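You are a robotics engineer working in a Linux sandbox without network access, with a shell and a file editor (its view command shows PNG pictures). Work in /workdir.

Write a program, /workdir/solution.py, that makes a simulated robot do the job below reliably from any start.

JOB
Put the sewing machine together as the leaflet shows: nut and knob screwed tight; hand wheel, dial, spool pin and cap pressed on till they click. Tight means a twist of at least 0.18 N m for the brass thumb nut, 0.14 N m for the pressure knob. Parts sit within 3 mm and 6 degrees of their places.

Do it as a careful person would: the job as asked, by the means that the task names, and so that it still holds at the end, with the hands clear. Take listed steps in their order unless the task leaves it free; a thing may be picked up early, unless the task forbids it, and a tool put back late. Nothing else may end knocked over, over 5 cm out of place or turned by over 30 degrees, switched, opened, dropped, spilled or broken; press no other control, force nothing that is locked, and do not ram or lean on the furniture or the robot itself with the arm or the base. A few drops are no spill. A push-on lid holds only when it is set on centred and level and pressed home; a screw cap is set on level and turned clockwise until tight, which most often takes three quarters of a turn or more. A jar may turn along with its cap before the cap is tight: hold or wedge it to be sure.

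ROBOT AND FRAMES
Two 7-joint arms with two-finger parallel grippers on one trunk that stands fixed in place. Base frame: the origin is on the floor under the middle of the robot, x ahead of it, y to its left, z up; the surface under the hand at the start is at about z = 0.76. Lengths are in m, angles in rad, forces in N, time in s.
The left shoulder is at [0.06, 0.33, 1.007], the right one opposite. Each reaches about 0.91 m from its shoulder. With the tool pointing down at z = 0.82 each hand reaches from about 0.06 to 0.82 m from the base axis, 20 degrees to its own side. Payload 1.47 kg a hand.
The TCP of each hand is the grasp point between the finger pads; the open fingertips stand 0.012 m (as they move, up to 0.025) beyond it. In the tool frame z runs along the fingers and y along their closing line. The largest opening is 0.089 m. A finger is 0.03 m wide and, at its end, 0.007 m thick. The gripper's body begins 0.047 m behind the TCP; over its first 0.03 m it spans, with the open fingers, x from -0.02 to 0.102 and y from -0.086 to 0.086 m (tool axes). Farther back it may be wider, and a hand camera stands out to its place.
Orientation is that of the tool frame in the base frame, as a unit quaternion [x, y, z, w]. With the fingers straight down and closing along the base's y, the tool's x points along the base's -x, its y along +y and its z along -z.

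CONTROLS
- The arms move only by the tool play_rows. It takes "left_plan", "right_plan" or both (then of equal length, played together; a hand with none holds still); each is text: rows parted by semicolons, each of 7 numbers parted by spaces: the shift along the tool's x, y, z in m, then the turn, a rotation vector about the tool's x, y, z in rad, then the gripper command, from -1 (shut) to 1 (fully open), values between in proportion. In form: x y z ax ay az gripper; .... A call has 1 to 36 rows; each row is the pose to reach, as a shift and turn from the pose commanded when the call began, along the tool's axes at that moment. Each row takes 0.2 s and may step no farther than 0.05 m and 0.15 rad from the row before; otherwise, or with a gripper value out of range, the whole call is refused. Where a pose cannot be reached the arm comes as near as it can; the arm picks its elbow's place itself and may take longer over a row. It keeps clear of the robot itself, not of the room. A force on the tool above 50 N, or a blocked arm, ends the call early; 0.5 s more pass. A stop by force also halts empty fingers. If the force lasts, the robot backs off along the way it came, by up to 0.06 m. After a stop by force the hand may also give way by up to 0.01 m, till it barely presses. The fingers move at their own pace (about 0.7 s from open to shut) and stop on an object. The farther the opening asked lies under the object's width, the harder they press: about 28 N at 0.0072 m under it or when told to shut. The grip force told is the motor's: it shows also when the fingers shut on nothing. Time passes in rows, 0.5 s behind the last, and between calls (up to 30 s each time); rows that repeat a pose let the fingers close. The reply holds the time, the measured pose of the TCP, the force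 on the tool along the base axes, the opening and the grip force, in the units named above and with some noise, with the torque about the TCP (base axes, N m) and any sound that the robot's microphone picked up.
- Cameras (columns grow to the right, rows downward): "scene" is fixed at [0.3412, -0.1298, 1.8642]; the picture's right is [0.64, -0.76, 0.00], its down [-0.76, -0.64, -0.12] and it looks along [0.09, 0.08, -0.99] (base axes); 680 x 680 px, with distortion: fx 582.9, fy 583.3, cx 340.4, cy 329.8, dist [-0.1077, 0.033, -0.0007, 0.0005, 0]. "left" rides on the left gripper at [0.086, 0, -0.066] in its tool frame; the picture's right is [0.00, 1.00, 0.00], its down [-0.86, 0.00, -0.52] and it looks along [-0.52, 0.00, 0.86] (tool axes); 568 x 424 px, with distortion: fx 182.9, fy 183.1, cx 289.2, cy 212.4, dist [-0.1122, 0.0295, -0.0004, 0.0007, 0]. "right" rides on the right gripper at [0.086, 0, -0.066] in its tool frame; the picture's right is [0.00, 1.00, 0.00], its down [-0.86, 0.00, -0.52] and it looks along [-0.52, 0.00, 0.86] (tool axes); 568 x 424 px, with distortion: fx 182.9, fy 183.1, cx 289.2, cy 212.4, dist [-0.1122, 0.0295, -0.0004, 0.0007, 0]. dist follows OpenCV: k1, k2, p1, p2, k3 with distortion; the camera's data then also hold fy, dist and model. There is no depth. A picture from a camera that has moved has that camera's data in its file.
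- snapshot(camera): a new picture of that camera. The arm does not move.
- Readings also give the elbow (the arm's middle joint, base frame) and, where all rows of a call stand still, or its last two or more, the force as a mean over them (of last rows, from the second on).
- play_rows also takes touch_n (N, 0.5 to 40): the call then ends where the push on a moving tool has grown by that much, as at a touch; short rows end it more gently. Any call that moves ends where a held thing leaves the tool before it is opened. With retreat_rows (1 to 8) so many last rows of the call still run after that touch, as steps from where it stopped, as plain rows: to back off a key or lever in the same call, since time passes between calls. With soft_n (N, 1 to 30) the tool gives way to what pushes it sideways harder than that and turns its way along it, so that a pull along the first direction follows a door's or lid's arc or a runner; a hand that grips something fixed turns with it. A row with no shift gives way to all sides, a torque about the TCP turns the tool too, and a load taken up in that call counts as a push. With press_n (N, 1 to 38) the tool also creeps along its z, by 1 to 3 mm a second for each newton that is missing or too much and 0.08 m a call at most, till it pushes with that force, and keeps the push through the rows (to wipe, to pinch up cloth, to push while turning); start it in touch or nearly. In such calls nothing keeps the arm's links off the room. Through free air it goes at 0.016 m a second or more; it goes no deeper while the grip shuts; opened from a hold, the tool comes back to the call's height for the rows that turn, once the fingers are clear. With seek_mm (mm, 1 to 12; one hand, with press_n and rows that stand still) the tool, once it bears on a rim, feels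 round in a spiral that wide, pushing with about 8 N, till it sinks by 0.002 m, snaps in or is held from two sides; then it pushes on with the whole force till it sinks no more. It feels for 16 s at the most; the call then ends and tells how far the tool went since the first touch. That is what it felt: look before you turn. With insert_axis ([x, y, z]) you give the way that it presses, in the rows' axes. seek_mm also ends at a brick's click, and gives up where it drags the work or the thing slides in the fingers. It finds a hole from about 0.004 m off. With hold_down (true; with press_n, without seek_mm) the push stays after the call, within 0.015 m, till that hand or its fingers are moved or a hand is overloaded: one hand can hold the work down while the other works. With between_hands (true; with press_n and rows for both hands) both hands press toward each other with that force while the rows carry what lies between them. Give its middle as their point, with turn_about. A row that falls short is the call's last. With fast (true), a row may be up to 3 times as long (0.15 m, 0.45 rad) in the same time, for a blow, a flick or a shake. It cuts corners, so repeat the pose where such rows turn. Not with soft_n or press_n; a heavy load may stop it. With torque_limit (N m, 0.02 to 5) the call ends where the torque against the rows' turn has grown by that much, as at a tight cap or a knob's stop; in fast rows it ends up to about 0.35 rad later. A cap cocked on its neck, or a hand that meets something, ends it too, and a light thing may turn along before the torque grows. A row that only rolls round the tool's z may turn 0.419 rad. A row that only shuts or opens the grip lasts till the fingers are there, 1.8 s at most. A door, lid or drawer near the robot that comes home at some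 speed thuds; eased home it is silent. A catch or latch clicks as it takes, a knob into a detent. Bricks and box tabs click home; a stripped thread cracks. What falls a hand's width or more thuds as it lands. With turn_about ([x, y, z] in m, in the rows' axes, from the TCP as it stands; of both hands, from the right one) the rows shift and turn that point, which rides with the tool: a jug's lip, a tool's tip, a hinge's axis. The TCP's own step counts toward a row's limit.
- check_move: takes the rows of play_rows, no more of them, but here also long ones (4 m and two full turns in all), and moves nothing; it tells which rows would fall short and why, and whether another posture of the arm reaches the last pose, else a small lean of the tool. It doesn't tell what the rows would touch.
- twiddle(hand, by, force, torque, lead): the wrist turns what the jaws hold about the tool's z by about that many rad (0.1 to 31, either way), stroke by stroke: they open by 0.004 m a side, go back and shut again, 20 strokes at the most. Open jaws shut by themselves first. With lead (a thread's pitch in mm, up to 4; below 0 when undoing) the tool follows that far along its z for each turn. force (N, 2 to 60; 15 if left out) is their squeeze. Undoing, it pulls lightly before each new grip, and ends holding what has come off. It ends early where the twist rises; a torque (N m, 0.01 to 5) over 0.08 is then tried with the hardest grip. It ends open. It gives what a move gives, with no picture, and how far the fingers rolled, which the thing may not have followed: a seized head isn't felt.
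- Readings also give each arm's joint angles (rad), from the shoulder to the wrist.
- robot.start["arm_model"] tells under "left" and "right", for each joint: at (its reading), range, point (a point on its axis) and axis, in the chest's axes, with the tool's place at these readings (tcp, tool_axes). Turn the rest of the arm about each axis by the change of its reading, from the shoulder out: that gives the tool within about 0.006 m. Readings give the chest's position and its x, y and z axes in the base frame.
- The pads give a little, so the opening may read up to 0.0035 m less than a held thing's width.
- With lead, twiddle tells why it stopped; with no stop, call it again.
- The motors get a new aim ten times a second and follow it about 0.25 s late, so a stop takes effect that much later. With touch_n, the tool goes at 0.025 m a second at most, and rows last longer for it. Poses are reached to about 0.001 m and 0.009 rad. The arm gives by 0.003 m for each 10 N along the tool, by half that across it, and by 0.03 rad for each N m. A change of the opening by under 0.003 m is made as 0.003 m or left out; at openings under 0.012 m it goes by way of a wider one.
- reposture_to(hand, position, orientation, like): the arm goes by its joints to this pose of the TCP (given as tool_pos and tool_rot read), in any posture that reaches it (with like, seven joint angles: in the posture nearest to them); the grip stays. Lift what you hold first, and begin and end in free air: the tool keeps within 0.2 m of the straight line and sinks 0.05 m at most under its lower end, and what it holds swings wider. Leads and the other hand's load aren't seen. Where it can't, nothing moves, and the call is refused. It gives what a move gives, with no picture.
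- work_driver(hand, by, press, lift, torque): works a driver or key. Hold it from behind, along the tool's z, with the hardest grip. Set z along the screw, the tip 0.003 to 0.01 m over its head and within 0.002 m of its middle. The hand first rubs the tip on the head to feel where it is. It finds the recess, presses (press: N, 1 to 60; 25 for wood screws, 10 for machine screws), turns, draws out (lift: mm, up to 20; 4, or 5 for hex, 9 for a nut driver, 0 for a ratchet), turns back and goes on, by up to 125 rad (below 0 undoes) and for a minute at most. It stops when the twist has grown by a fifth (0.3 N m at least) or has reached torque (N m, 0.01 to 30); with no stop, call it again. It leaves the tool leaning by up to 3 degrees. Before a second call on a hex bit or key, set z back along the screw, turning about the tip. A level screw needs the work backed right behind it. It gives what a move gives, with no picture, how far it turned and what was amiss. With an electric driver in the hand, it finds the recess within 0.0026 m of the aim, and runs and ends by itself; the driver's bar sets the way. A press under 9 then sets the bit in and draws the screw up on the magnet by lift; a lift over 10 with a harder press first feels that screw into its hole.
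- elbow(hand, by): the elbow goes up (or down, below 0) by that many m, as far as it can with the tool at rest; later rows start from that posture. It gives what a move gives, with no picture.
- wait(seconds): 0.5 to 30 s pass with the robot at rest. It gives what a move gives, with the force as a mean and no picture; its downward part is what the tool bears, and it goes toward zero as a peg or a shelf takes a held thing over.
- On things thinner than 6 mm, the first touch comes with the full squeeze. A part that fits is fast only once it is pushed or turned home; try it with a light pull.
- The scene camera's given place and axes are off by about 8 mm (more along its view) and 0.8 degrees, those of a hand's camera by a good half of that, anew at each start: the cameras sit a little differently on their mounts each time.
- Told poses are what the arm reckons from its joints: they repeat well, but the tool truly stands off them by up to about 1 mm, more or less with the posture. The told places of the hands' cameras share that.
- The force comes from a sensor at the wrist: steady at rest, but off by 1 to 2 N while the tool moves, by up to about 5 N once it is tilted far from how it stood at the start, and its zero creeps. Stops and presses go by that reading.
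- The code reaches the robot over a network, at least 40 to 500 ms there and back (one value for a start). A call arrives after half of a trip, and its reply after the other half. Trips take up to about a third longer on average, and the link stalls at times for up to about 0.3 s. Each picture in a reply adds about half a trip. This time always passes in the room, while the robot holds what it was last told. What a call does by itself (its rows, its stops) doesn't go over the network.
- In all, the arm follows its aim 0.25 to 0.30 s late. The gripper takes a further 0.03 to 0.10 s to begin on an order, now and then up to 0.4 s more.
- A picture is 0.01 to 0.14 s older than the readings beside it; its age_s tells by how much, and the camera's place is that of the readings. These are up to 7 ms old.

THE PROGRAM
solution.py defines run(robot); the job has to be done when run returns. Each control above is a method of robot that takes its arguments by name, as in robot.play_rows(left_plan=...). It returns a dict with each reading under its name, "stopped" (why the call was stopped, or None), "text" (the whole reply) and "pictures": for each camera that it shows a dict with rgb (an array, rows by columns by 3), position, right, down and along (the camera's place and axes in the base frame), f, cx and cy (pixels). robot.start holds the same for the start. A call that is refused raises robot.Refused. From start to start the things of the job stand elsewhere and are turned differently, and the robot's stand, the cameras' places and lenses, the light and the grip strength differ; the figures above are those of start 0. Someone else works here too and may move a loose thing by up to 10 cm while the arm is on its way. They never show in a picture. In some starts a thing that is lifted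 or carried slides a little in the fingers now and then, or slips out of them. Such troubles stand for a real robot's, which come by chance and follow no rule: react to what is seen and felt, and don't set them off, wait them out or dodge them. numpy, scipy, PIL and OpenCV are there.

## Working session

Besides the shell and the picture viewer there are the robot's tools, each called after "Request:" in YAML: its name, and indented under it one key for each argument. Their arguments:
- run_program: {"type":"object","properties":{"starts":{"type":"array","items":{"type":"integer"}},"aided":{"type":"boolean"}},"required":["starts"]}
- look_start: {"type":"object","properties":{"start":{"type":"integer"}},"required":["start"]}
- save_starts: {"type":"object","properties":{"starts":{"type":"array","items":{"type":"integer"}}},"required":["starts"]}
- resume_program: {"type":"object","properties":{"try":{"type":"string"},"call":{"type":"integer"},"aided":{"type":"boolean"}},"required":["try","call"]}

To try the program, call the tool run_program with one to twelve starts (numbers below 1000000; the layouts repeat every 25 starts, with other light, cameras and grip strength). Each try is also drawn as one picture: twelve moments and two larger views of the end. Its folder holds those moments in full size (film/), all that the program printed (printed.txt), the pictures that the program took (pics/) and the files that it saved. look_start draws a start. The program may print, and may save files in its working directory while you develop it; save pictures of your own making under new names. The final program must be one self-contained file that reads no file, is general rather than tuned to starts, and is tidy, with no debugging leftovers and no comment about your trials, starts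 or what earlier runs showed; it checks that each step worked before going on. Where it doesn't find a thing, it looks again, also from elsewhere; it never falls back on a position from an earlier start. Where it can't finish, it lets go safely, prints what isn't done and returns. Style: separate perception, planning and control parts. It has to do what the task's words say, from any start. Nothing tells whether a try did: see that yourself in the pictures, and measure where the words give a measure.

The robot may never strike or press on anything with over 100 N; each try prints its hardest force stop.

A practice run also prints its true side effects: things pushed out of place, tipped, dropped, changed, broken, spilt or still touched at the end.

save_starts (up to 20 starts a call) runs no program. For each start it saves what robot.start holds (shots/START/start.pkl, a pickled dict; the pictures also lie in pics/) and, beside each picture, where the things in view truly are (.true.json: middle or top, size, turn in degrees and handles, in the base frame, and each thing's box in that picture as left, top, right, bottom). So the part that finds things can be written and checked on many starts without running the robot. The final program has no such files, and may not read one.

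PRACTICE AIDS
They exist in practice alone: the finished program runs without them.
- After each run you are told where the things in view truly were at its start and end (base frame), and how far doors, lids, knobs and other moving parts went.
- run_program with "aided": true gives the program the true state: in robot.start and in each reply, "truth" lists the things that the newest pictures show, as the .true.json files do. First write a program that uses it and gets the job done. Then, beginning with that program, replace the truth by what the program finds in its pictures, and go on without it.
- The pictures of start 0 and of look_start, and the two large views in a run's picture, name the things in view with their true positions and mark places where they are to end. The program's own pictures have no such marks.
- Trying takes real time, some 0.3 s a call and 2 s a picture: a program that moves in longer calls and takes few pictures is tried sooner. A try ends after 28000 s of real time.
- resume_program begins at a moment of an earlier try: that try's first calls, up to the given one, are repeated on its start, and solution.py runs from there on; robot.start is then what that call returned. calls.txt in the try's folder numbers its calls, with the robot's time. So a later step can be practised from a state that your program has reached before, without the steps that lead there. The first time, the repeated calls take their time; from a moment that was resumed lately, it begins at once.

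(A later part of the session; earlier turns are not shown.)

```bash
cd /workdir/dev; cat p5_job.py | head -420
```

```text
# =============================================================================
# 5. The job
# =============================================================================

SURVEY_SPOTS = ((-0.15, 0.08), (-0.15, 0.33), (0.13, 0.36), (0.15, 0.14))
BRACE_SPOTS = grid([-46], [-112, -70, 0, 35, 125], [BED_HEIGHT / MM]) * MM
ATTEMPTS = 12
SEARCH_ORDER = ("machine arm", "top cover", "needle plate", "hand wheel", "tension dial", "felt pad", "cotton reel",
                "brass thumb nut", "bobbin case", "spool cap", "pressure knob", "feed dog", "lower bobbin",
                "winder bobbin", "needle bar", "spool pin")


class Assembler:
    """Carries out the leaflet."""

    def __init__(self, robot):
        self.robot = robot
        self.world = World()
        self.hands = [Hand(robot, side) for side in HANDS]
        self.active = None
        for hand, other in zip(self.hands, self.hands[::-1]):
            hand.neighbour = other.berth

    def headroom(self):
        """The world's solids, and the space in which unseen things may stand."""
        unseen = Shape().box((-300, 340), (-520, 520), (0, 38))
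        unseen.box((340, 800), (-900, 900), (0, 300))
        for side in (-1, 1):
            unseen.box((-250, 800), sorted((560 * side, 900 * side)), (0, 300))
        return self.world.solids() + unseen.solids.at(self.world.kit)

    def partner(self, hand):
        return next(other for other in self.hands if other is not hand)

    def use(self, hand):
        """Gets the other hand out of this one's way."""
        if hand is not self.active:
            self.partner(hand).go(self.partner(hand).rest, self.world.solids())
            self.active = hand

    def look_at(self, hand, target, distances, earlier=(), yaws=None, ignoring=()):
        """A picture of the target from the best place that the hand can get to, in a list that
        is empty if there is no such place."""
        self.use(hand)
        solids = self.headroom()
        eyes = [view.eye for view in earlier]
        for _, tool in zip(range(4), viewpoints(hand, target, solids, distances, eyes, yaws, self.world.solids(*ignoring))):
            try:
                hand.go(tool, solids if room(solids, hand.aim, hand.width) > 0.005 else self.world.solids())
                return [hand.look()]
            except Trouble:
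                debug("look", sys.exc_info()[1])
                continue
        return []

    def nearest_hand(self, point):
        return min(self.hands, key=lambda hand: np.linalg.norm(hand.kinematics.shoulder - point)
                   - 0.05 * (hand is self.active))

    # --- getting to know the place ---

    def find_bed(self):
        scene = View(self.robot.start["pictures"]["scene"], Camera())
        self.world.rack_up(find_kit(self.world, [scene] + [hand.first_view for hand in self.hands]))

    def calibrate(self, hand, leading):
        """Learns how the hand's camera sits from pictures of the bed taken all round, and the
        bed's height from a light touch.  The leading hand's frame becomes the common one."""
        world, camera = self.world, hand.camera
        well = np.array([-0.008, 0.06, BED_HEIGHT])
        views = self.look_at(hand, carry(world.kit, well), (0.24, 0.3))
        if leading:
            world.rack_up(align_bed(world, views))
        outward = carry(world.kit, well) - hand.kinematics.shoulder
        side = np.sign(np.cross(outward, hand.pose[:3, 0])[2])
        for yaw in math.atan2(-outward[1], -outward[0]) + side * np.array([130, 65, 0, -65, -130]) * DEG:
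            views += self.look_at(hand, carry(world.kit, well), (0.15, 0.18, 0.22), views[1:], yaw + np.array([0, -15, 15]) * DEG)
        if len(views) < 4:
            raise Trouble("the bed can't be seen from enough sides")
        others = world.solids("bed")
        bed = fit_mount(world.bed, world.kit, views, well, others)
        debug("cal0", hand.side, bed[:3, 3] / MM, mmdeg(difference(camera.mount, np.eye(4))), Match(world.bed, bed, views, others).edges)
        if Match(world.bed, bed, views, others).edges < PLAUSIBLE:
            camera.mount = np.eye(4)
            raise Trouble("the bed was not made out")
        bed = frame(bed[:3, 3] + Z * self.touch_bed(hand, bed), turn_between(bed[:3, 2], Z) @ bed[:3, :3])
        views += self.survey(hand)
        bed = fit_pose(world.bed, bed, views, slack((5, 5, 0.02), (0.01, 0.01, 2)), others, (3, 2, 1.2, 0.8, 0.7), camera=camera)
        if leading:
            world.rack_up(bed)
        else:
            camera.base = frame(world.kit[:3, 3] - bed[:3, 3])
            hand.aim = camera.base @ hand.aim
        camera.white = measure_white(world, views)
        match = Match(world.bed, world.kit, views, others)  # dev
        debug("cal1", hand.side, mmdeg(difference(bed, np.eye(4))), mmdeg(difference(camera.mount, np.eye(4))), match.edges, match.paint, camera.white)
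        return views

    def touch(self, hand, tool, solids):
        """Sets the shut fingertips down toward the tool pose.  Returns how far above it they came to rest."""
        if hand.width > 0.005:
            hand.spread(0.001, self.world.solids())
        hand.go(shifted(tool, Z * 0.015), solids)
        hand.feel(shifted(tool, -Z * 0.01), 2.0, 2 * MM)
        return hand.ahead(tool, Z)

    def touch_bed(self, hand, bed):
        """How far the bed's top lies above its place in that pose."""
        solids = self.world.solids()
        height = self.touch(hand, plan_touches(hand, [carry(bed, np.array([-0.02, 0.01, BED_HEIGHT]))], solids)[0], solids)
        hand.move(shifted(hand.aim, Z * 0.055), 1.0)
        hand.spread(FULL_OPENING, solids)
        if height < -9 * MM:
            raise Trouble("the bed was not felt")
        return height

    def survey(self, hand, earlier=()):
        """Pictures of all the table on this hand's side, from elsewhere than the earlier ones."""
        side, views = np.sign(hand.kinematics.shoulder[1]), []
        for x, y in SURVEY_SPOTS:
            spot = carry(self.world.kit, np.array([x, y * side, 0.02]))
            near = [view for view in earlier if np.linalg.norm(view.eye - spot) < 0.32]
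            views += self.look_at(hand, spot, (0.22, 0.26, 0.3), near, ignoring=self.world.parts)
        return views

    def take_stock(self, views):
        """Finds every part in the pictures, the easily told ones first."""
        world, search = self.world, Search(self.world, views)
        for part in world.parts.values():
            if part.rack is not None:
                others = world.solids(part.name)
                match = follow_part(part, part.pose, best_views(views, carry(part.pose, part.middle), others, 4), others)
                debug("rack", part.name, match.grade, match.length, mmdeg(difference(match.pose, part.pose)))
                part.pose = tidy_pose(part, match.pose) if match.grade > PLAUSIBLE else None
        for count, fallen, least in ((6, 0, LIKELY), (10, 4, 0.52)):
            for part in (world.parts[name] for name in SEARCH_ORDER):
                if part.pose is None:
                    matches = search.matches(part, count, fallen, 0.54)
                    part.pose = matches[0].pose if matches and matches[0].grade > least else None
                    debug("stock", part.name, fallen, np.array([m.grade for m in matches]), part.pose is not None and truth(part, part.pose))
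        for part in world.parts.values():
            if part.pose is None and part.rack is not None:
                part.pose = world.kit @ part.rack

    # --- finding a part ---

    def close_ups(self, part, pose, views, count):
        """Adds near pictures of the part, from other sides."""
        middle = carry(pose, part.balance)
        distances = max(0.125, 1.9 * part.radius) * np.array([1, 1.2, 1.45, 1.75])
        hand = self.nearest_hand(middle)
        for _ in range(count):
            views = views + self.look_at(hand, middle + Z * 0.008, distances, views, ignoring=[part.name])
        return views

    def examine(self, part, seen):
        """Looks closely at where the part is thought to be.  Tells whether it is there, and adds
        the pictures to those seen."""
        world, guesses = self.world, [part.pose]
        views = self.close_ups(part, part.pose, [], 2)
        if not views:
            raise Trouble("it can't be looked at")
        if np.linalg.norm(world.seat_offset(part)) < 0.03:
            seat = world.goal(part)
            self.refresh(views)
            if np.linalg.norm((world.goal(part) - seat)[:3, 3]) > 2 * MM:
                guesses.append(world.goal(part) @ inverse(seat) @ part.pose)
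        others = world.solids(part.name).near(part.pose[:3, 3], 0.4)

        def best_match():
            return max((levelled(part, follow_part(part, guess, views, others), views, others) for guess in guesses),
                       key=lambda match: match.evidence)

        match = best_match()
        if match.grade < SURE + 0.04 or 0.2 < abs(match.pose[2, 2]) < 0.9999 and part.small:
            views = self.close_ups(part, part.pose, views, 1)
            match = best_match()
        for upright in (True, False):
            if match.grade < LIKELY + 0.04:
                other = identify(world, part, carry(guesses[-1], part.middle), views, upright)
                match = other if other.evidence > match.evidence and world.allows(part, other.pose) else match
        if world.at_seat(part, match.pose):
            least = 0.6 if part.blends else FAINT
        else:
            match = grounded(world, part, right_way_up(part, match, views, others), views, others)
            least = 0.5 if world.at_rack(part, match.pose) else PLAUSIBLE
        debug("examine", part.name, len(views), match.grade, match.edges, match.paint, match.length, truth(part, match.pose))
        part.pose = match.pose if match.grade > least else None
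        seen += views
        return part.pose is not None

    def locate(self, part):
        """Makes sure where the part is.  If it is not where it was last seen, tries its seat or
        rack, and then searches the table."""
        world, last, views = self.world, part.pose, []
        if last is not None and self.examine(part, views):
            return
        first = self.active if last is None else self.nearest_hand(last[:3, 3])
        for hand in [None] + 2 * sorted(self.hands, key=lambda hand: hand is not first):
            views += self.survey(hand, views) if hand else []
            matches = Search(world, views).matches(part, *((12, 5) if hand else (3, 2))) if views else []
            debug("search", hand and hand.side, np.array([m.grade for m in matches]))
            guesses = [match.pose for match in matches[:3] if match.grade > (FAINT if hand else 0.52)]
            if hand is None:
                guesses += [world.goal(part)] * part.offered + ([] if part.rack is None else [world.kit @ part.rack])
            for part.pose in guesses:
                if self.examine(part, views):
                    return
        raise Trouble("it was not found")

    def refresh(self, views):
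        """Follows the machine in new pictures: the bed may slide, and the arm has some play."""
        world = self.world
        for name, stray in (("bed", slack((1, 1, 0.02), (0.01, 0.01, 0.3))), ("machine arm", slack((0.4, 0.4, 0.1), 0.25)),
                            ("top cover", slack((0.2, 0.2, 0.02), (0.01, 0.01, 0.15)))):
            if name == "bed" or world.parts[name].fitted:
                loose = world.part_solids(*[part.name for part in world.riders(name)], name).near(world.pose(name)[:3, 3], 0.5)
                match = follow_assembly(world, name, views, stray, loose)
                debug("refresh", name, match.grade, match.length, mmdeg(difference(match.pose, world.pose(name))), name != "bed" and truth(world.parts[name], match.pose))
                if match.grade > PLAUSIBLE:
                    world.move(name, match.pose)

    def misplacement(self, part):
        """How far the part is from its seat, as a share of what is allowed."""
        goal, poses = self.world.goal(part), same_poses(part, part.pose)
        tilt = min(angle_between(pose[:3, 2], goal[:3, 2]) if part.round else np.linalg.norm(difference(pose, goal)[3:])
                   for pose in poses)
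        shift = np.linalg.norm(carry(part.pose, part.middle) - carry(goal, part.middle))
        debug("misplacement", part.name, (carry(part.pose, part.middle) - carry(goal, part.middle)) / MM, tilt / DEG)
        return max(shift / (3 * MM), tilt / (6 * DEG))

    def pat(self, part):
        """Tells by the height of its top whether a part lies in its seat, and rubs it in if it
        rests on the seat's edge."""
        world, goal = self.world, self.world.goal(part)
        top = carry(goal, Z * part.hull[:, 2].max())
        hand, solids = self.nearest_hand(top), world.solids(part.name)
        self.use(hand)
        tool = plan_touches(hand, [top], solids)[0]
        for offset in [(goal - part.pose)[:3, 3] * [1, 1, 0], 2 * MM * X, -2 * MM * X, None]:
            height = self.touch(hand, tool, solids)
            debug("pat", part.name, height / MM, offset)
            if not MM < height < 7 * MM or offset is None:
                break
            hand.rub(offset)
        hand.move(shifted(hand.aim, Z * 0.03))
        return -2 * MM < height < MM

    def is_fitted(self, part):
        """Finds the part, and tells whether it sits in its place and is fast."""
        world = self.world
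        if part.blends and part.offered and part.pose is not None and world.at_seat(part, part.pose) and self.pat(part):
            part.pose = world.goal(part)
            return True
        self.locate(part)
        allowed = 1.5 if part.clicks else 0.85
        if allowed < self.misplacement(part) < 2 * allowed:
            self.locate(part)
        if self.misplacement(part) > allowed:
            part.fast = not (part.clicks or part.twist)
            return False
        return part.fast

    # --- carrying a part ---

    def grasp(self, part, transfer):
        world, hand = self.world, transfer.hand
        self.use(hand)
        others = world.solids(part.name).near(part.pose[:3, 3], 0.4)
        hand.spread(transfer.take_opening, world.solids())
        tool = transfer.start @ transfer.hold
        hand.go(shifted(tool, way_out(tool) * 0.035), world.solids())
        match = settle(part, transfer.start, [hand.look()], others, slack((2, 2, 0.1), (0.1, 0.1, 0.1 if part.round else 1)))
        debug("hover", match.grade, match.length, mmdeg(difference(match.pose, transfer.start)), truth(part, match.pose))
        if match.grade < 0.42 and match.length > 40:
            raise Mishap("it has moved")
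        tool, part.handled = match.pose @ transfer.hold, True
        hand.move(shifted(tool, way_out(tool) * 0.025))
        if hand.feel(tool, 4.0, 3 * MM) and np.linalg.norm(hand.pose[:3, 3] - tool[:3, 3]) > 2 * MM:
            raise Trouble("the fingers met something on the way")
        hand.play([tool] * 2)
        hand.shut()
        debug("shut", hand.width / MM, transfer.width / MM, hand.force, mmdeg(difference(hand.pose, tool)), hand.reply[hand.side + "_grasp_force"])
        if not -5 * MM < hand.width - transfer.width < 2.5 * MM:
            raise Trouble("the fingers did not close on it")
        pose = shifted(match.pose, -carry(inverse(hand.pose), tool[:3, 3])[1] * hand.pose[:3, 1])
        view = hand.look()
        square = np.allclose(squared(part, pose), pose, atol=0.003) and not well_seen(part)
        match = settle(part, pose, [view], others, slack((0.7, 0.7, 0.1), 0.02 if square else 1.0))
        debug("gripped", match.grade, match.length, mmdeg(difference(match.pose, pose)), truth(part, match.pose))
        pose = revised(part, pose, match, [view], others)
        pictured = pose if well_seen(part) else settle_load(part, hand.pose, pose, view, others).pose
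        hand.grip, hand.pictured_grip = inverse(hand.pose) @ pose, inverse(hand.pose) @ pictured
        hand.load, hand.held_width, part.pose = part, hand.width, None

    def lift(self, hand, stroke):
        goal = shifted(hand.aim, stroke)
        if hand.feel(goal, 25.0, 5 * MM):
            self.let_go(hand, hand.width + 0.006)
            raise Trouble("it is stuck")
        self.check_load(hand)

    def check_load(self, hand):
        """Looks at how the part now sits in the fingers."""
        part, view = hand.load, hand.look()
        others = self.world.solids().near(hand.pose[:3, 3], 0.3)
        match = follow_load(part, hand.pose, hand.pictured_grip, view, others)
        debug("load", hand.width / MM, match.grade, match.length, mmdeg(difference(inverse(hand.pose) @ match.pose, hand.pictured_grip)), truth(part, match.pose))
        pictured = inverse(hand.pose) @ revised(part, hand.pose @ hand.pictured_grip, match, [view], others)
        hand.grip, hand.pictured_grip = pictured @ inverse(hand.pictured_grip) @ hand.grip, pictured
        debug("   now", truth(part, hand.pose @ hand.grip))
        return view

    def let_go(self, hand, opening):
        """Opens the fingers and draws them off what they held."""
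        if hand.load:
            hand.load.pose, hand.load = hand.pose @ hand.grip, None
        hand.open(opening)
        hand.move(shifted(hand.aim, way_out(hand.aim) * 0.03), 0.4)

    def put_down(self, hand, pose, opening, height=0.025):
        """Lowers the held part till it stands in that pose, and lets go."""
        hand.go(shifted(pose, Z * height) @ inverse(hand.grip), self.world.solids())
        self.check_load(hand)
        tool = pose @ inverse(hand.grip)
        hand.move(shifted(tool, Z * (height - 0.017)))
        hand.feel(shifted(tool, -Z * 0.006), 2.5, 1.5 * MM)
        self.let_go(hand, opening)

    # --- fitting a part ---

    def line_up(self, part, transfer):
        """Carries the part to just before its place.  Returns the tool's pose with the part home."""
        world, hand = self.world, transfer.hand
        axis = world.goal(part)[:3, 2]
        hand.go(shifted(transfer.end, axis * (part.depth + 0.012)) @ inverse(hand.grip), world.solids())
        view = self.check_load(hand)
        base = "machine arm" if "machine arm" in world.carriers(part) else "bed"
        match = follow_assembly(world, base, [view], slack((0.7, 0.7, 0.1), 0.01), part.shape.solids.at(hand.pose @ hand.grip))
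        debug("machine", base, match.grade, match.length, mmdeg(difference(match.pose, world.pose(base))))
        seen = match.pose @ inverse(world.pose(base)) if match.grade > FAINT else np.eye(4)
        home = seen @ transfer.end @ inverse(hand.grip)
        if match.grade > PLAUSIBLE and np.linalg.norm((seen @ transfer.end - transfer.end)[:3, 3]) > 2.5 * MM:
            world.move("bed", seen @ world.pose("bed"))
            transfer.end = seen @ transfer.end
        hand.trim(shifted(home, axis * (part.depth + 0.004)))
        return home

    def slide_home(self, part, hand, home, axis):
        """Feels the part onto its seat, or as far as its thread or catch.  Where it meets an
        edge, a part that goes over a post or would swing in the fingers is tapped down all round;
        else, or if that fails, the hand feels for the way in a spiral.  Tells whether the part
        got there."""
        short = part.thread + 1.5 * MM if part.twist else (4.5 * MM if part.clicks else 1.5 * MM)
        if part.pivots and not hand.enter(home, axis, part.depth, 1.5):
            if not hand.peck(home, axis, hand.ahead(home, axis), PECKS * (2.2 if part.round else 1), 1.5):
                return False
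        left = hand.advance(home, axis, short)
        if part.on_post and left > max(short, part.depth - 3 * MM) and hand.peck(home, axis, left, PECKS, 4.0):
            left = hand.advance(home, axis, short)
        for width in (4 * MM, 6 * MM):
            if left > short and not (part.on_post and part.clicks) and not (part.pivots and left > part.depth - 0.035):
                hand.seek(axis, width)
                debug("seek", mmdeg(difference(hand.pose, home)), hand.force, hand.reply["stopped"])
                left = hand.advance(home, axis, short)
        beside = np.linalg.norm(np.cross((hand.pose - home)[:3, 3], axis))
        near_enough = part.depth - 3 * MM if part.clicks else min(short + 2.5 * MM, part.depth / 2)
        return hand.ahead(home, axis) < max(short, near_enough) and beside < (8 * MM if part.pivots else 5.5 * MM)

    @contextlib.contextmanager
    def machine_held(self, hand):
        """Has the other hand hold the bed down for the while, if it can get there."""
        helper, solids = self.partner(hand), self.world.solids()
        helper.neighbour = hand.body()
        try:
            for tool in plan_touches(helper, carry(self.world.pose("bed"), BRACE_SPOTS), solids, (0, 15 * DEG, 30 * DEG))[:30:5]:
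                with contextlib.suppress(Trouble):
                    if abs(self.touch(helper, tool, solids)) < 6 * MM:
                        helper.hold_down(16)
                        debug("brace", helper.side, carry(inverse(self.world.kit), tool[:3, 3]) / MM, tool[:3, 2], helper.force, helper.reply["stopped"])
                        break
                debug("no brace", helper.reply["stopped"], mmdeg(difference(helper.pose, tool)))
            hand.update(helper.reply)
            yield
        finally:
            if helper.pose[2, 3] < TRAVEL_HEIGHT:
                helper.play(line_between(helper.aim, shifted(helper.aim, Z * 0.02), 0.005))
            helper.go(helper.rest, solids)
            helper.neighbour = hand.berth

    def press_home(self, part, hand, home, axis):
        """Presses the held part on till it clicks; a push from the side would tip or shift the machine."""
        with self.machine_held(hand) if part.sideways else contextlib.nullcontext():
            return hand.clicked() or hand.press(axis, 30, max(hand.ahead(home, axis), 0) + 9 * MM)

    def screw_tight(self, part, hand, home):
        """Turns the part down its thread till the twist rises, and stays up on a second try."""
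        hand.load, part.pose = None, hand.pose @ hand.grip
        start, axis, turned = hand.pose, home[:3, 2], 0.0
        way = np.clip((home - start)[:3, 3] @ axis + MM, 0, part.thread)
        for _ in range(9):
            rolled, tight = hand.twiddle(9, 1.5 * part.twist, part.pitch)
            turned += rolled
            debug("twiddle", turned, mmdeg(difference(hand.pose, start)), hand.reply["stopped"], hand.sounds)
            if tight and rolled < 1:
                part.pose = self.world.goal(part)
                return True
            sunk = min(turned / (2 * math.pi) * part.pitch, way)
            axes = turn_between(hand.pose[:3, 2], start[:3, 2]) @ hand.pose[:3, :3]
            hand.move(frame(start[:3, 3] + sunk * start[:3, 2], axes), 0.3)
            hand.raise_elbow()
        return False

    def seat(self, part, transfer, in_place):
        """Brings the held part home, makes it fast and lets go.  A part that won't go in or
        won't click is drawn back and lined up anew."""
        hand, goal, part.offered = transfer.hand, self.world.goal(part), True
        axis = goal[:3, 2]
```

```bash
cd /workdir/dev; sed -n 420,545p p5_job.py
```

```text
        axis = goal[:3, 2]
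        for _ in range(3):
            if in_place:
                home = shifted(hand.pose, -axis * carry(inverse(goal), (hand.pose @ hand.grip)[:3, 3])[2])
            else:
                home = self.line_up(part, transfer)
            hand.sounds, in_place = "", False
            if self.slide_home(part, hand, home, axis):
                debug("seated", (lambda m: (m.grade, m.length, mmdeg(difference(m.pose, transfer.end)), truth(part, m.pose)))(settle(part, hand.pose @ hand.grip, [hand.look()], self.world.solids(), slack(1, 4))))
                if not part.clicks or self.press_home(part, hand, home, axis):
                    break
            if hand.feel(shifted(hand.aim, axis * (part.depth + 0.012 - hand.ahead(home, axis))), 15.0):
                break
        else:
            raise Trouble("it would not go in")
        if part.twist:
            part.fast = self.screw_tight(part, hand, home)
        elif transfer.cramped and not part.clicks:
            hand.play([shifted(hand.aim, axis * 1.5 * MM)] * 2)
        self.let_go(hand, transfer.leave_opening)
        if part.clicks:
            part.fast = hand.clicked()
            part.pose = self.world.goal(part) if part.fast else part.pose

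    def plan(self, part, shunned, in_place):
        """shunned: the hands and tool poses with which the work on this part came to nothing."""
        nearest = self.nearest_hand(part.pose[:3, 3])
        hands = [(hand, 1.0 * (hand is not self.active) + (3.0 if part.sideways else 0.5) * (hand is not nearest)
                  + 2.0 * sum(failed is hand for failed, _ in shunned)) for hand in self.hands]
        tools = [tool for _, tool in shunned]
        transfer, final = plan_move(self.world, part, hands, tools, in_place)
        if transfer is None and angle_between(part.pose[:3, 2], Z) < 25 * DEG:
            part.pose = squared(part, part.pose)
            transfer, final = plan_move(self.world, part, hands, tools, in_place)
        if transfer is None:
            raise Trouble("there is no way to hold it")
        return transfer, final

    def install(self, part):
        """Works on a part till it is seen to be fitted."""
        shunned, in_place, trouble = [], False, None
        for _ in range(ATTEMPTS):
            transfer = None
            try:
                if trouble:
                    self.recover()
                trouble = None
                if self.is_fitted(part):
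                    part.fitted = True
                    part.pose = self.world.goal(part) if part.clicks or part.twist else part.pose
                    return
                beside, before = self.world.seat_offset(part)
                in_place = not (in_place or part.fast) and beside < 3 * MM and before < part.depth + MM
                transfer, final = self.plan(part, shunned, in_place)
                debug("plan", transfer.hand.side, final, in_place, transfer.cost, transfer.hold[:3, 3] / MM, turn_vector(transfer.hold[:3, :3] @ DOWN) / DEG)
                self.grasp(part, transfer)
                if not (in_place and final):
                    self.lift(transfer.hand, transfer.lift)
                if final:
                    self.seat(part, transfer, in_place)
                else:
                    self.put_down(transfer.hand, transfer.end, transfer.leave_opening)
            except Trouble as caught:
                debug("TROUBLE", part.name, caught)
                trouble = caught
                if transfer and not isinstance(trouble, Mishap):
                    shunned.append((transfer.hand, (transfer.end if transfer.hand.load else transfer.start) @ transfer.hold))
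        raise Trouble(f"{part.name}: {trouble or 'it does not stay in its place'}")

    def recover(self):
        """Gets the working hand empty and clear after a mishap."""
        hand = self.active
        if hand.load and not hand.lost_load():
            part = hand.load
            pose = plan_setting_aside(self.world, hand)
            deep = part.slender and self.world.at_rack(part, pose)
            try:
                self.put_down(hand, pose, hand.width + 0.008, 0.025 + deep * part.depth)
                return
            except Trouble:
                if hand.load and not hand.lost_load():
                    hand.feel(shifted(hand.aim, -Z * 0.3), 3.0, 5 * MM)
        if hand.load:
            part, pose = hand.load, hand.pose @ hand.grip
            drop = carry(pose, part.hull)[:, 2].min() - self.world.floor(carry(pose, part.middle)[None])[0]
            hand.load, part.pose = None, shifted(pose, -Z * drop)
        if hand.holding():
            hand.open(hand.width + 0.008)
        if room(self.world.solids(), hand.aim, hand.width) < 0.015:
            hand.play(line_between(hand.aim, shifted(hand.aim, way_out(hand.aim) * 0.03)))

    def prepare(self):
        self.find_bed()
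        views = []
        for hand in self.hands[::-1]:
            try:
                views += self.calibrate(hand, not views)
            except Trouble:
                debug("TROUBLE", sys.exc_info()[1])
                self.recover()
                views += self.calibrate(hand, not views)
        self.take_stock(views)

    def inspect(self):
        """Looks the finished machine over, and takes up any part that seems amiss."""
        world, arm = self.world, self.world.parts["machine arm"]
        views = self.close_ups(arm, arm.pose, [], 3)
        self.refresh(views)
        for part in world.parts.values():
            match = follow_part(part, part.pose, views, world.solids(part.name), 2 * MM)
            debug("inspect", part.name, match.grade, match.length)
            if match.length > 100 and match.grade < FAINT:
                part.fitted = False
                self.install(part)

    def withdraw(self):
        """Leaves both hands empty and clear of the work."""
        for _ in range(3):
            try:
                if self.active:
                    if self.active.load or self.active.holding():
                        self.recover()
                    self.active.go(self.active.rest, self.world.solids())
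                return
            except Trouble:
                self.active.play(line_between(self.active.aim, shifted(self.active.aim, Z * 0.05)), touch_n=10)
```

```bash
cd /workdir/dev; sed -n 225,642p p2_fit.py
```

```text
            pose = nudged(pose, step[:6])
            if camera:
                camera.mount = camera.mount @ nudged(np.eye(4), step[6:])
    return pose


def visible_skin(shape, pose, view, others, most=80):
    """Some of the skin samples that a view shows, their layers, and the pixels that each stands for."""
    eye = carry(inverse(pose), view.eye)
    sight = eye - shape.skin[:, :3]
    facing = dot(unit(sight), shape.skin[:, 3:6])
    index = np.flatnonzero(facing > 0.2)
    share = min(1, most / max(len(index), 1))
    index = index[np.arange(len(index)) * 0.618 % 1 <= share]
    index = index[view.sees(carry(pose, shape.skin[index, :3]), shape.solids.at(pose) + others)]
    area = facing[index] * shape.skin[index, 6] * view.focal[0] ** 2 / dot(sight[index], sight[index])
    layers = [DIRECTIONS + list(PAINTS).index(paint) for paint in shape.paints[index]]
    return shape.skin[index, :3], np.array(layers, int), area / share


def look_up(view, points, layers):
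    """The values of those layers of the view at the points; 0.4, for no news, outside of it."""
    pixels = view.project(points)
    inside = view.inside(pixels, 0)
    pixels = (pixels * inside[..., None] + 0.5).astype(int)
    return np.where(inside, view.layers()[layers, pixels[..., 1], pixels[..., 0]] / 255, 0.4)


SKIN_WEIGHT = 0.15


def sweep(shape, pose, shifts, views, others=Solids(), hasty=False):
    """The evidence for the shape at the pose with each of the shifts."""
    evidence = np.zeros(len(shifts))
    for view in views:
        points, layers, weights = visible_skin(shape, pose, view, others, 16 if hasty else 60)
        trace = Trace(shape, pose, view, others, stride=1 + hasty * len(shape.edges) // 60)
        keep = slice(None, None, 1 + len(trace.points) // 90)
        angles = np.arctan2(trace.normal[keep, 1], trace.normal[keep, 0])
        points = np.r_[points, trace.points[keep]]
        layers = np.r_[layers, np.round(angles / math.pi * DIRECTIONS).astype(int) % DIRECTIONS]
        weights = np.r_[weights * SKIN_WEIGHT * (1 + 2 * hasty), trace.weight[keep] * keep.step]
        evidence += (look_up(view, carry(pose, points) + shifts[:, None], layers) - 0.4) @ weights
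    return evidence


def best_guesses(shape, poses, shifts, views, others, count, hasty=False):
    """Those of the poses, each with that of the shifts, for which there is the most evidence."""
    evidence = np.array([sweep(shape, pose, shifts, views, others, hasty) for pose in poses])
    return [shifted(poses[i], shifts[evidence[i].argmax()]) for i in np.argsort(-evidence.max(1))[:count]]


def best_guess(shape, poses, shifts, views, others=Solids()):
    return best_guesses(shape, poses, shifts, views, others, 1)[0]


class Match:
    """How well the pictures bear out a shape at a pose."""

    def __init__(self, shape, pose, views, others=Solids()):
        self.pose = pose
        found = length = painted = area = 1e-9
        for trace in traces_of(shape, pose, views, others, 2):
            found += trace.weight @ trace.misses(trace.pixels, 0.7)[1]
            length += trace.weight.sum()
            points, layers, areas = visible_skin(shape, pose, trace.view, others)
            painted += look_up(trace.view, carry(pose, points), layers) @ areas
            area += areas.sum()
        self.length = length
        self.edges, self.paint = found / (length + 1), painted / (area + 1)
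        self.evidence = found - 0.4 * length + SKIN_WEIGHT * (painted - 0.4 * area)
        self.grade = 0.65 * (found + 10) / (length + 40) + 0.35 * min(self.paint, self.edges + 0.32)


def find_kit(world, views):
    """Where the kit roughly lies, by the colours of the board, the bed and the racked arm."""
    arm = world.parts["machine arm"]
    shape = Shape(10).joined(world.board, np.eye(4)).joined(world.bed, np.eye(4)).joined(arm.shape, arm.rack)
    up = np.flatnonzero(shape.skin[:, 5] > 0.9)
    chosen = np.concatenate([np.random.default_rng(0).choice(up[shape.paints[up] == paint], count)
                             for paint, count in (("cream", 50), ("hole", 15), ("teal", 35), ("wood", 40))])
    points = shape.skin[chosen, :3]
    layers = np.array([DIRECTIONS + list(PAINTS).index(paint) for paint in shape.paints[chosen]])
    centre, yaw = np.array([0.52, 0, TABLE_HEIGHT + BOARD_THICKNESS]), 0.0
    for reach, step, swing, pace in ((0.3, 0.02, 180, 10), (0.03, 0.005, 8, 2)):
        places = centre + grid(np.arange(-reach, reach + MM, step), np.arange(-reach, reach + MM, step), [0])
        yaws = yaw + np.arange(-swing, swing + 1, pace) * DEG
        scores = np.array([sum(look_up(view, places[:, None] + points @ turn(Z * angle).T, layers).mean(1)
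                               for view in views) / len(views) for angle in yaws])
        best = np.unravel_index(scores.argmax(), scores.shape)
        yaw, centre = yaws[best[0]], places[best[1]]
    return frame(centre, turn(Z * yaw))


def align_bed(world, views):
    """The bed's pose, sought round the kit's rough place."""
    shifts = grid(*[np.arange(-36, 37, 3) * MM] * 2, [0])
    turned = [world.kit @ frame(axes=turn(Z * angle * DEG)) for angle in np.arange(-7.5, 8, 1.5)]
    start = best_guess(world.bed, turned, shifts, views)
    return fit_pose(world.bed, start, views, slack((3, 3, 0.1), (0.02, 0.02, 2)))


def measure_white(world, views):
    """The colour that a camera gives the bed's top."""
    top = world.bed.skin[(world.bed.paints == "cream") & (world.bed.skin[:, 5] > 0.9), :3]
    points = carry(world.kit, top)
    colours = [sample(view.maps()[0], view.project(points))[view.sees(points, world.solids())] for view in views]
    return np.percentile(np.concatenate(colours), 70, axis=0)


def fit_mount(shape, pose, views, spot, others):
    """Finds a shape in each of a hand's pictures by itself, then the camera's mount and the
    shape's pose on which they all agree at the spot."""
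    camera = views[0].camera
    shifts = grid(*[np.arange(-26, 27, 2) * MM] * 2, np.arange(-20, 21, 4) * MM)
    effects, misses = [], []
    for view in views:
        start = best_guess(shape, [pose], shifts, [view], others)
        seen = carry(fit_pose(shape, start, [view], slack(3, 1), others), spot)
        axes = view.pose[:3, :3]
        effects.append(np.c_[np.eye(3), -axes, -np.cross(axes.T, seen - view.eye).T])
        misses.append(seen - carry(pose, spot))
    effects, misses, trust = np.array(effects), np.array(misses), np.full(len(views), MM ** -2)
    for _ in range(8):
        matrix = linalg.block_diag(np.eye(3) / 0.01 ** 2, MOUNT_SLACK) + np.einsum("n,nki,nkj->ij", trust, effects, effects)
        step = np.linalg.solve(matrix, np.einsum("n,nki,nk->i", trust, effects, misses))
        trust = 1 / (MM ** 2 + np.sum(np.square(effects @ step - misses), 1) / 2)
    camera.mount = camera.mount @ nudged(np.eye(4), step[3:])
    return fit_pose(shape, shifted(pose, step[:3]), views, slack(5, (0.1, 0.1, 2)), others,
                    (3, 2, 1.2, 0.8), camera=camera)


def attitudes(part, upright):
    """The ways in which a part may lie: on its seat, or else leaning or fallen over."""
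    pace = np.clip(2.5 * MM / part.radius, 5 * DEG, 15 * DEG)
    sweep_ = 2 * math.pi / len(part.spins)
    yaws = [0.0] if part.round else np.arange(0, sweep_ - 0.01, pace if upright else 1.5 * pace)
    if upright:
        return [turn(Z * yaw) for yaw in yaws]
    if part.round:
        leans = [(16, 6), (32, 10), (50, 14), (70, 16), (90, 20)] if part.small else [(20, 8), (65, 24), (92, 48), (115, 24)]
        leans += [(125, 12), (155, 6), (180, 1)] * (not part.flips)
        return [turn(heading(2 * math.pi * i / count) * lean * DEG) for lean, count in leans for i in range(count)]
    leans = [(22, 6), (45, 8)] if part.small else [(16, 4), (38, 4)][:1 + part.stands]
    tilts = [turn(heading(2 * math.pi * i / count) * lean * DEG) for lean, count in leans for i in range(count)]
    overturned = [turn(Y * math.pi), turn(Y * math.pi / 2), turn(-Y * math.pi / 2)]
    if part.small:
        overturned += [turn(X * math.pi / 2), turn(-X * math.pi / 2)]
    else:
        overturned += [tilt @ over for tilt in tilts for over in overturned[:1 if part.stands else 3]]
    return [turn(Z * yaw) @ axes for yaw in yaws for axes in tilts + overturned] + [
        turn(Z * (yaw + math.pi)) @ axes for yaw in yaws for axes in overturned if len(part.spins) == 2]


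def best_views(views, spot, solids, count):
    """The views that show a spot best: near ones, from different sides."""
    around = spot + 0.012 * np.array([X, Y, Z, -X, -Y])
    costs = np.array([math.log(np.linalg.norm(view.eye - spot)) + 3 * (1 - view.sees(around, solids).mean())
                      for view in views])
    sides, chosen = unit([view.eye - spot for view in views]), []
    while len(chosen) < count and costs.min(initial=1) < 0.6:
        chosen.append(views[costs.argmin()])
        costs += 0.6 * np.exp(-np.sum(np.square(sides - sides[costs.argmin()]), 1) / 0.15)
        costs[views.index(chosen[-1])] = np.inf
    return chosen


def settle(part, pose, views, others, stray=None, spreads=(2.0, 1.2, 0.7)):
    """Fits the part near a pose and tells how well it matches.  Long straight edges count for
    less, since other things have them too."""
    stray = slack(4, 8) if stray is None else stray
    match = Match(part.shape, fit_pose(part.shape, pose, views, stray, others, spreads), views, others)
    match.grade -= 0.0 if part.small or part.round else 0.08
    return match


def squared(part, pose):
    """The pose after the part is turned about its middle till its axis is plumb or level."""
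    axis = pose[:3, 2]
    axes = turn_between(axis, axis * ((0, 0, 1) if abs(axis[2]) > 0.7 else (1, 1, 0))) @ pose[:3, :3]
    return frame(carry(pose, part.middle) - axes @ part.middle, axes)


def levelled(part, match, views, others):
    """A part that seems to stand or lie nearly square is taken as square, if that fits about as well."""
    pose = squared(part, match.pose)
    if angle_between(pose[:3, 2], match.pose[:3, 2]) > 9 * DEG or part.radius > 0.07:
        return match
    level = settle(part, pose, views, others, slack(3, (0.02, 0.02, 5)), (1.2, 0.7))
    return level if level.evidence > match.evidence - 0.05 * match.length else match


def right_way_up(part, match, views, others):
    """The match, or that of the part turned over or round, if that fits clearly better."""
    if part.flips or part.radius > 0.1:
        return match
    about = frame(part.middle, turn(Z * math.pi)) @ frame(-part.middle)
    changes = [part.flip] + [about, about @ part.flip] * (len(part.spins) == 1)
    rivals = [levelled(part, settle(part, match.pose @ change, views, others), views, others) for change in changes]
    return max([match] + rivals, key=lambda rival: rival.evidence - 0.2 * rival.length * (not part.small)
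               + 0.015 * rival.pose[2, 2] * match.length)


def grounded(world, part, match, views, others):
    """The height of a small part that rests on the board or the table is known better than
    pictures tell it."""
    hull = carry(match.pose, part.hull)
    lowest = hull[hull[:, 2] < hull[:, 2].min() + MM]
    gap = hull[:, 2].min() - np.median(world.floor(lowest + Z * 0.01))
    if not part.small or abs(gap) > 3 * MM or world.over_bed(lowest).any():
        return match
    rested = settle(part, shifted(match.pose, -0.8 * gap * Z), views, others, slack((2, 2, 0.02), (0.02, 0.02, 2)), (1.2, 0.7))
    rested.grade = max(rested.grade, match.grade)
    return rested


def well_seen(part):
    """Whether one picture tells the part's depth and tilt."""
    return not (part.small or part.round)


def revised(part, pose, match, views, others):
    """The match's pose in place of the pose believed so far, if the pictures call for that."""
    gain = match.evidence - Match(part.shape, pose, views, others).evidence
    return match.pose if match.grade > FAINT and (well_seen(part) or gain > 0.12 * match.length) else pose


def recognise(part, spot, floors, views, others, upright):
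    """The best match of the part with its middle near the spot and its underside between the
    floors.  Of the many ways in which a large part may have fallen, a hasty pass picks some."""
    step = np.clip(part.radius / 11, 1.5 * MM, 5 * MM)
    poses = [frame(np.r_[(spot - axes @ part.middle)[:2], min(floors) - (part.hull @ axes[2]).min()], axes)
             for axes in attitudes(part, upright)]
    shifts = grid(*[np.arange(-6, 7) * step] * 2, np.arange(0, np.ptp(floors) + 2 * MM, max(step, 3 * MM)))
    if well_seen(part) and not upright:
        leap = part.radius / 9
        pieces = [view.window(spot, part.radius + 6 * leap, 0.7 * leap) for view in views[:3]]
        shifts = grid(*[np.arange(-4, 5) * leap] * 2, np.arange(0, np.ptp(floors) + 2 * MM, 1.3 * leap))
        poses = best_guesses(part.shape, poses, shifts, pieces, others.near(spot, 1.5 * part.radius), 40, True)
        shifts = grid(*[np.arange(-2, 3) * step] * 3)
    pieces = [view.window(spot, (1.3 if well_seen(part) else 1) * part.radius + 8 * step, 0.7 * step) for view in views]
    rough = [fit_pose(part.shape, pose, pieces, slack(4, 8), others, (3.0, 1.5, 1.0)[upright or not well_seen(part):])
             for pose in best_guesses(part.shape, poses, shifts, pieces, others, 4)]
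    best = max((settle(part, pose, views, others) for pose in rough), key=lambda match: match.evidence)
    return levelled(part, best, views, others)


def follow_part(part, pose, views, others, reach=4.5 * MM):
    """The best match of a part that lies about as it did, up to the reach away."""
    pieces = [view.window(carry(pose, part.middle), part.radius + 2 * reach, reach / 4) for view in views]
    shifts = grid(*[np.linspace(-reach, reach, 7)] * 3)
    start = best_guess(part.shape, [pose], shifts, pieces, others)
    return max((settle(part, guess, views, others) for guess in (pose, start)), key=lambda match: match.evidence)


def settle_load(part, tool, pose, view, others):
    """Fits a held part near a pose; the pads let it slide and swing, but only between them."""
    stray = slack((0.3, 0.3, 3), 1e3) + slack((1e3, 0.3, 1e3), (0.7, 4, 0.7), tool[:3, :3])
    return settle(part, pose, [view], others, stray)


def follow_load(part, tool, grip, view, others):
    """The best match of a held part, which may have sunk or swung between the fingers."""
    pose, pads = tool @ grip, carry(tool, Z * 0.015)
    shifts, angles = np.outer(np.arange(-4, 13, 1.5) * MM, -way_out(tool)), range(-18, 19, 3)
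    kept = settle_load(part, tool, pose, view, others)
    if well_seen(part) and kept.grade < LIKELY:
        shifts, angles = grid(np.arange(-12, 13, 2), [0], np.arange(-12, 13, 2)) @ tool[:3, :3].T * MM, range(-40, 41, 2)
    swings = [frame(pads, turn(tool[:3, 1] * angle * DEG)) @ frame(-pads) @ pose for angle in angles]
    slid = settle_load(part, tool, best_guess(part.shape, swings, shifts, [view], others), view, others)
    return slid if slid.grade > kept.grade + 0.05 and slid.evidence > kept.evidence else kept


def follow_assembly(world, name, views, stray, others=Solids()):
    """The best match of the bed or a part, with all that is fitted to it, near its last pose."""
    shape, pose = world.assembly(name), world.pose(name)
    match = Match(shape, fit_pose(shape, pose, views, stray, others, (2.0, 1.2, 0.7)), views, others)
    if match.grade > LIKELY:
        return match
    shifts = grid(*[np.arange(-15, 16, 1.5) * MM] * 2, [0])
    turned = [pose @ frame(axes=turn(Z * angle * DEG)) for angle in range(-6, 7)]
    pose = fit_pose(shape, best_guess(shape, turned, shifts, views, others), views,
                    slack((2, 2, 0.1), (0.01, 0.01, 1)), others)
    moved = Match(shape, pose, views, others)
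    return moved if moved.grade > match.grade + 0.05 else match


def identify(world, part, spot, views, upright):
    """The best match of a part that lies loose near the spot, upright or not."""
    others = world.solids(part.name).near(spot, 0.3)
    views = best_views(views, spot, others, 4)
    floors = world.floor(spot + grid(*[np.linspace(-1, 1, 7) * 0.8 * part.radius] * 2, [0.005]))
    floors = floors[np.abs(floors - np.median(floors)) < 0.02] if part.small else floors[floors < spot[2]]
    if not (upright or part.small or part.stands or part.round):
        floors = world.kit[2, 3] + np.array([-BOARD_THICKNESS, 0.065])
    if not views or not len(floors):
        return Match(part.shape, frame(spot), [])
    return recognise(part, spot, floors, views, others, upright)


class Chart:
    """Pictures merged into one map of the table and of what stands on it up to a height, to tell
    where a part is worth looking for."""

    CELL = 3 * MM

    def __init__(self, world, views, solids, height=BED_HEIGHT + MM):
        xs, ys = np.arange(-0.24, 0.35, self.CELL), np.arange(-0.54, 0.54, self.CELL)
        places = carry(world.kit, grid(xs, ys, [height]))
        places[:, 2] = world.floor(places) + 10 * MM
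        self.places = places.reshape(len(xs), len(ys), 3)
        coarse, colours, weights = self.places[1::3, 1::3], 0.0, 1e-3
        for view in views:
            seen = view.sees(coarse.reshape(-1, 3), solids).reshape(coarse.shape[:2])
            seen = cv2.resize(np.float32(seen), self.places.shape[1::-1]) > 0.9
            sight = self.places - view.eye
            weight = (seen * sight[..., 2] ** 4 / dot(sight, sight) ** 5)[..., None]
            colours += weight * sample(view.maps()[0], view.project(self.places)) / view.camera.white
            weights += weight
        self.seen = weights[..., 0] > 20
        tone = np.array(tones(colours / weights, 1.0), np.float32)
        self.paints = {paint: paint_match(tone, paint) for paint in PAINTS}
        self.tone = tone / np.float32([0.2, 0.2, 0.45])[:, None, None]
        outside = np.maximum(np.abs(grid(xs, ys)) - [0.17, 0.34], 0).max(1)
        on_bed = places[:, 2] > world.kit[2, 3] + 0.025
        self.likely = (1 / (1 + (outside / 0.15) ** 2) - 0.3 * on_bed).reshape(self.seen.shape) * (xs > -0.21)[:, None]

    def _at(self, layers, offset):
        return np.roll(layers, tuple(-np.round(offset[:2] / self.CELL).astype(int)), (-2, -1))

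    def _contrast(self, inside, outside, inner, outer):
        """For each pair of offsets and each place, how unlike the two are there (0 to 1)."""
        power = np.array([np.where(self._at(self.seen, b), np.square(self._at(inside, a) - self._at(outside, b)).sum(0), 0.7)
                          for a, b in zip(inner, outer)])
        return power / (1 + power)

    def _small(self, part, match, rays):
        def blurred(layers):
            return ndimage.gaussian_filter(layers, 4 * MM / self.CELL, axes=(-2, -1))
        tone = blurred(self.tone)
        mottle = np.sqrt(np.maximum(blurred(np.square(self.tone)) - np.square(tone), 0).sum(0, keepdims=True))
        features = np.r_[tone, 1.5 * mottle]
        contrast = self._contrast(features, features, 0 * rays, (part.radius + 8 * MM) * rays)
        across = np.maximum(*np.split(contrast, 2)).min(0)
        return blurred(np.sqrt(across * contrast.mean(0)) * np.sqrt(blurred(match)))

    def _large(self, part, match, rays):
        if not part.stands:
            return ndimage.gaussian_filter(match, 0.3 * part.radius / self.CELL)
        half = np.ptp(part.hull, axis=0) / 2 * [1, 1, 0]
        rim = rays / np.abs(rays).max(1, keepdims=True)
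        scores = []
        for yaw in np.arange(0, 180, 7.5) * DEG:
            inner, outer = ((rim * half + np.trunc(rim * 1.01) * step) @ turn(Z * yaw) for step in (-6 * MM, 6 * MM))
            contrast = np.exp(np.log(0.05 + self._contrast(self.tone, self.tone, inner, outer)).mean(0))
            scores.append(contrast * np.mean([self._at(match, offset) for offset in inner], 0))
        return np.max(scores, 0)

    def spots(self, part, known):
        """Likely places of the part's middle, away from the known solids, each with a score."""
        areas, paints = part.shape.skin[:, 6], part.shape.paints
        match = self.seen * np.max([self.paints[paint] for paint in set(paints)
                                    if areas[paints == paint].sum() > 0.25 * areas.sum()], 0)
        rays = np.array([heading(angle) for angle in np.arange(16) * math.pi / 8])
        score = (self._small if part.round or part.small else self._large)(part, match, rays) * self.likely
        peaks = (score == ndimage.maximum_filter(score, round(1.6 * part.radius / self.CELL))) & (score > 0.1)
        rows = np.c_[self.places[peaks], score[peaks]]
        return rows[known.clearance(rows[:, :3]) > 4 * MM]


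class Search:
    """A set of pictures in which parts are looked for.  Glare can hide a part in one picture, so
    halves of the set are charted as well as the whole."""

    def __init__(self, world, views):
        self.world, self.views = world, views
        solids = world.solids(*[part.name for part in world.parts.values() if not part.fitted and part.radius < 0.1])
        self.charts = [Chart(world, some, solids) for some in (views, views[::2], views[1::2]) if some]
        if world.parts["machine arm"].fitted:
            self.charts.append(Chart(world, views, solids, 0.17))

    def spots(self, part, count):
        known = self.world.part_solids(part.name)
        rows = np.concatenate([chart.spots(part, known) - [0, 0, 0, 0.1 * (chart is not self.charts[0])]
                               for chart in self.charts])
        rows, chosen = rows[part.handled | ~self.world.over_bed(rows[:, :3])], []
        for row in rows[np.argsort(-rows[:, 3])]:
            if all(np.linalg.norm(row[:2] - other[:2]) > 0.5 * part.radius for other in chosen):
                chosen.append(row)
            if len(chosen) == count:
                break
        return [(row[:3], row[3]) for row in chosen]

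    def matches(self, part, count, fallen, enough=LIKELY):
        """Matches of the part, best first: standing at so many spots, then fallen over at so
        many of those that promised most, till one is good enough."""
        matches, promising = [], []

        def try_spot(spot, upright):
            match = identify(self.world, part, spot, self.views, upright)
            matches.extend([match] * bool(self.world.allows(part, match.pose)))
            return match.grade

        def best():
            return max((match.grade for match in matches), default=0.0)

        for spot, score in self.spots(part, count):
            if best() < LIKELY:
                promising.append((try_spot(spot, True) + 0.5 * score, spot))
        for rank, (_, spot) in enumerate(sorted(promising, key=lambda pair: -pair[0])[:fallen]):
            if best() < (enough if rank else LIKELY):
                try_spot(spot, False)
        distinct = []
        for match in sorted(matches, key=lambda match: -match.grade):
            middle = carry(match.pose, part.middle)
            if all(np.linalg.norm(middle - carry(other.pose, part.middle)) > part.radius for other in distinct):
                distinct.append(match)
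        return distinct
```

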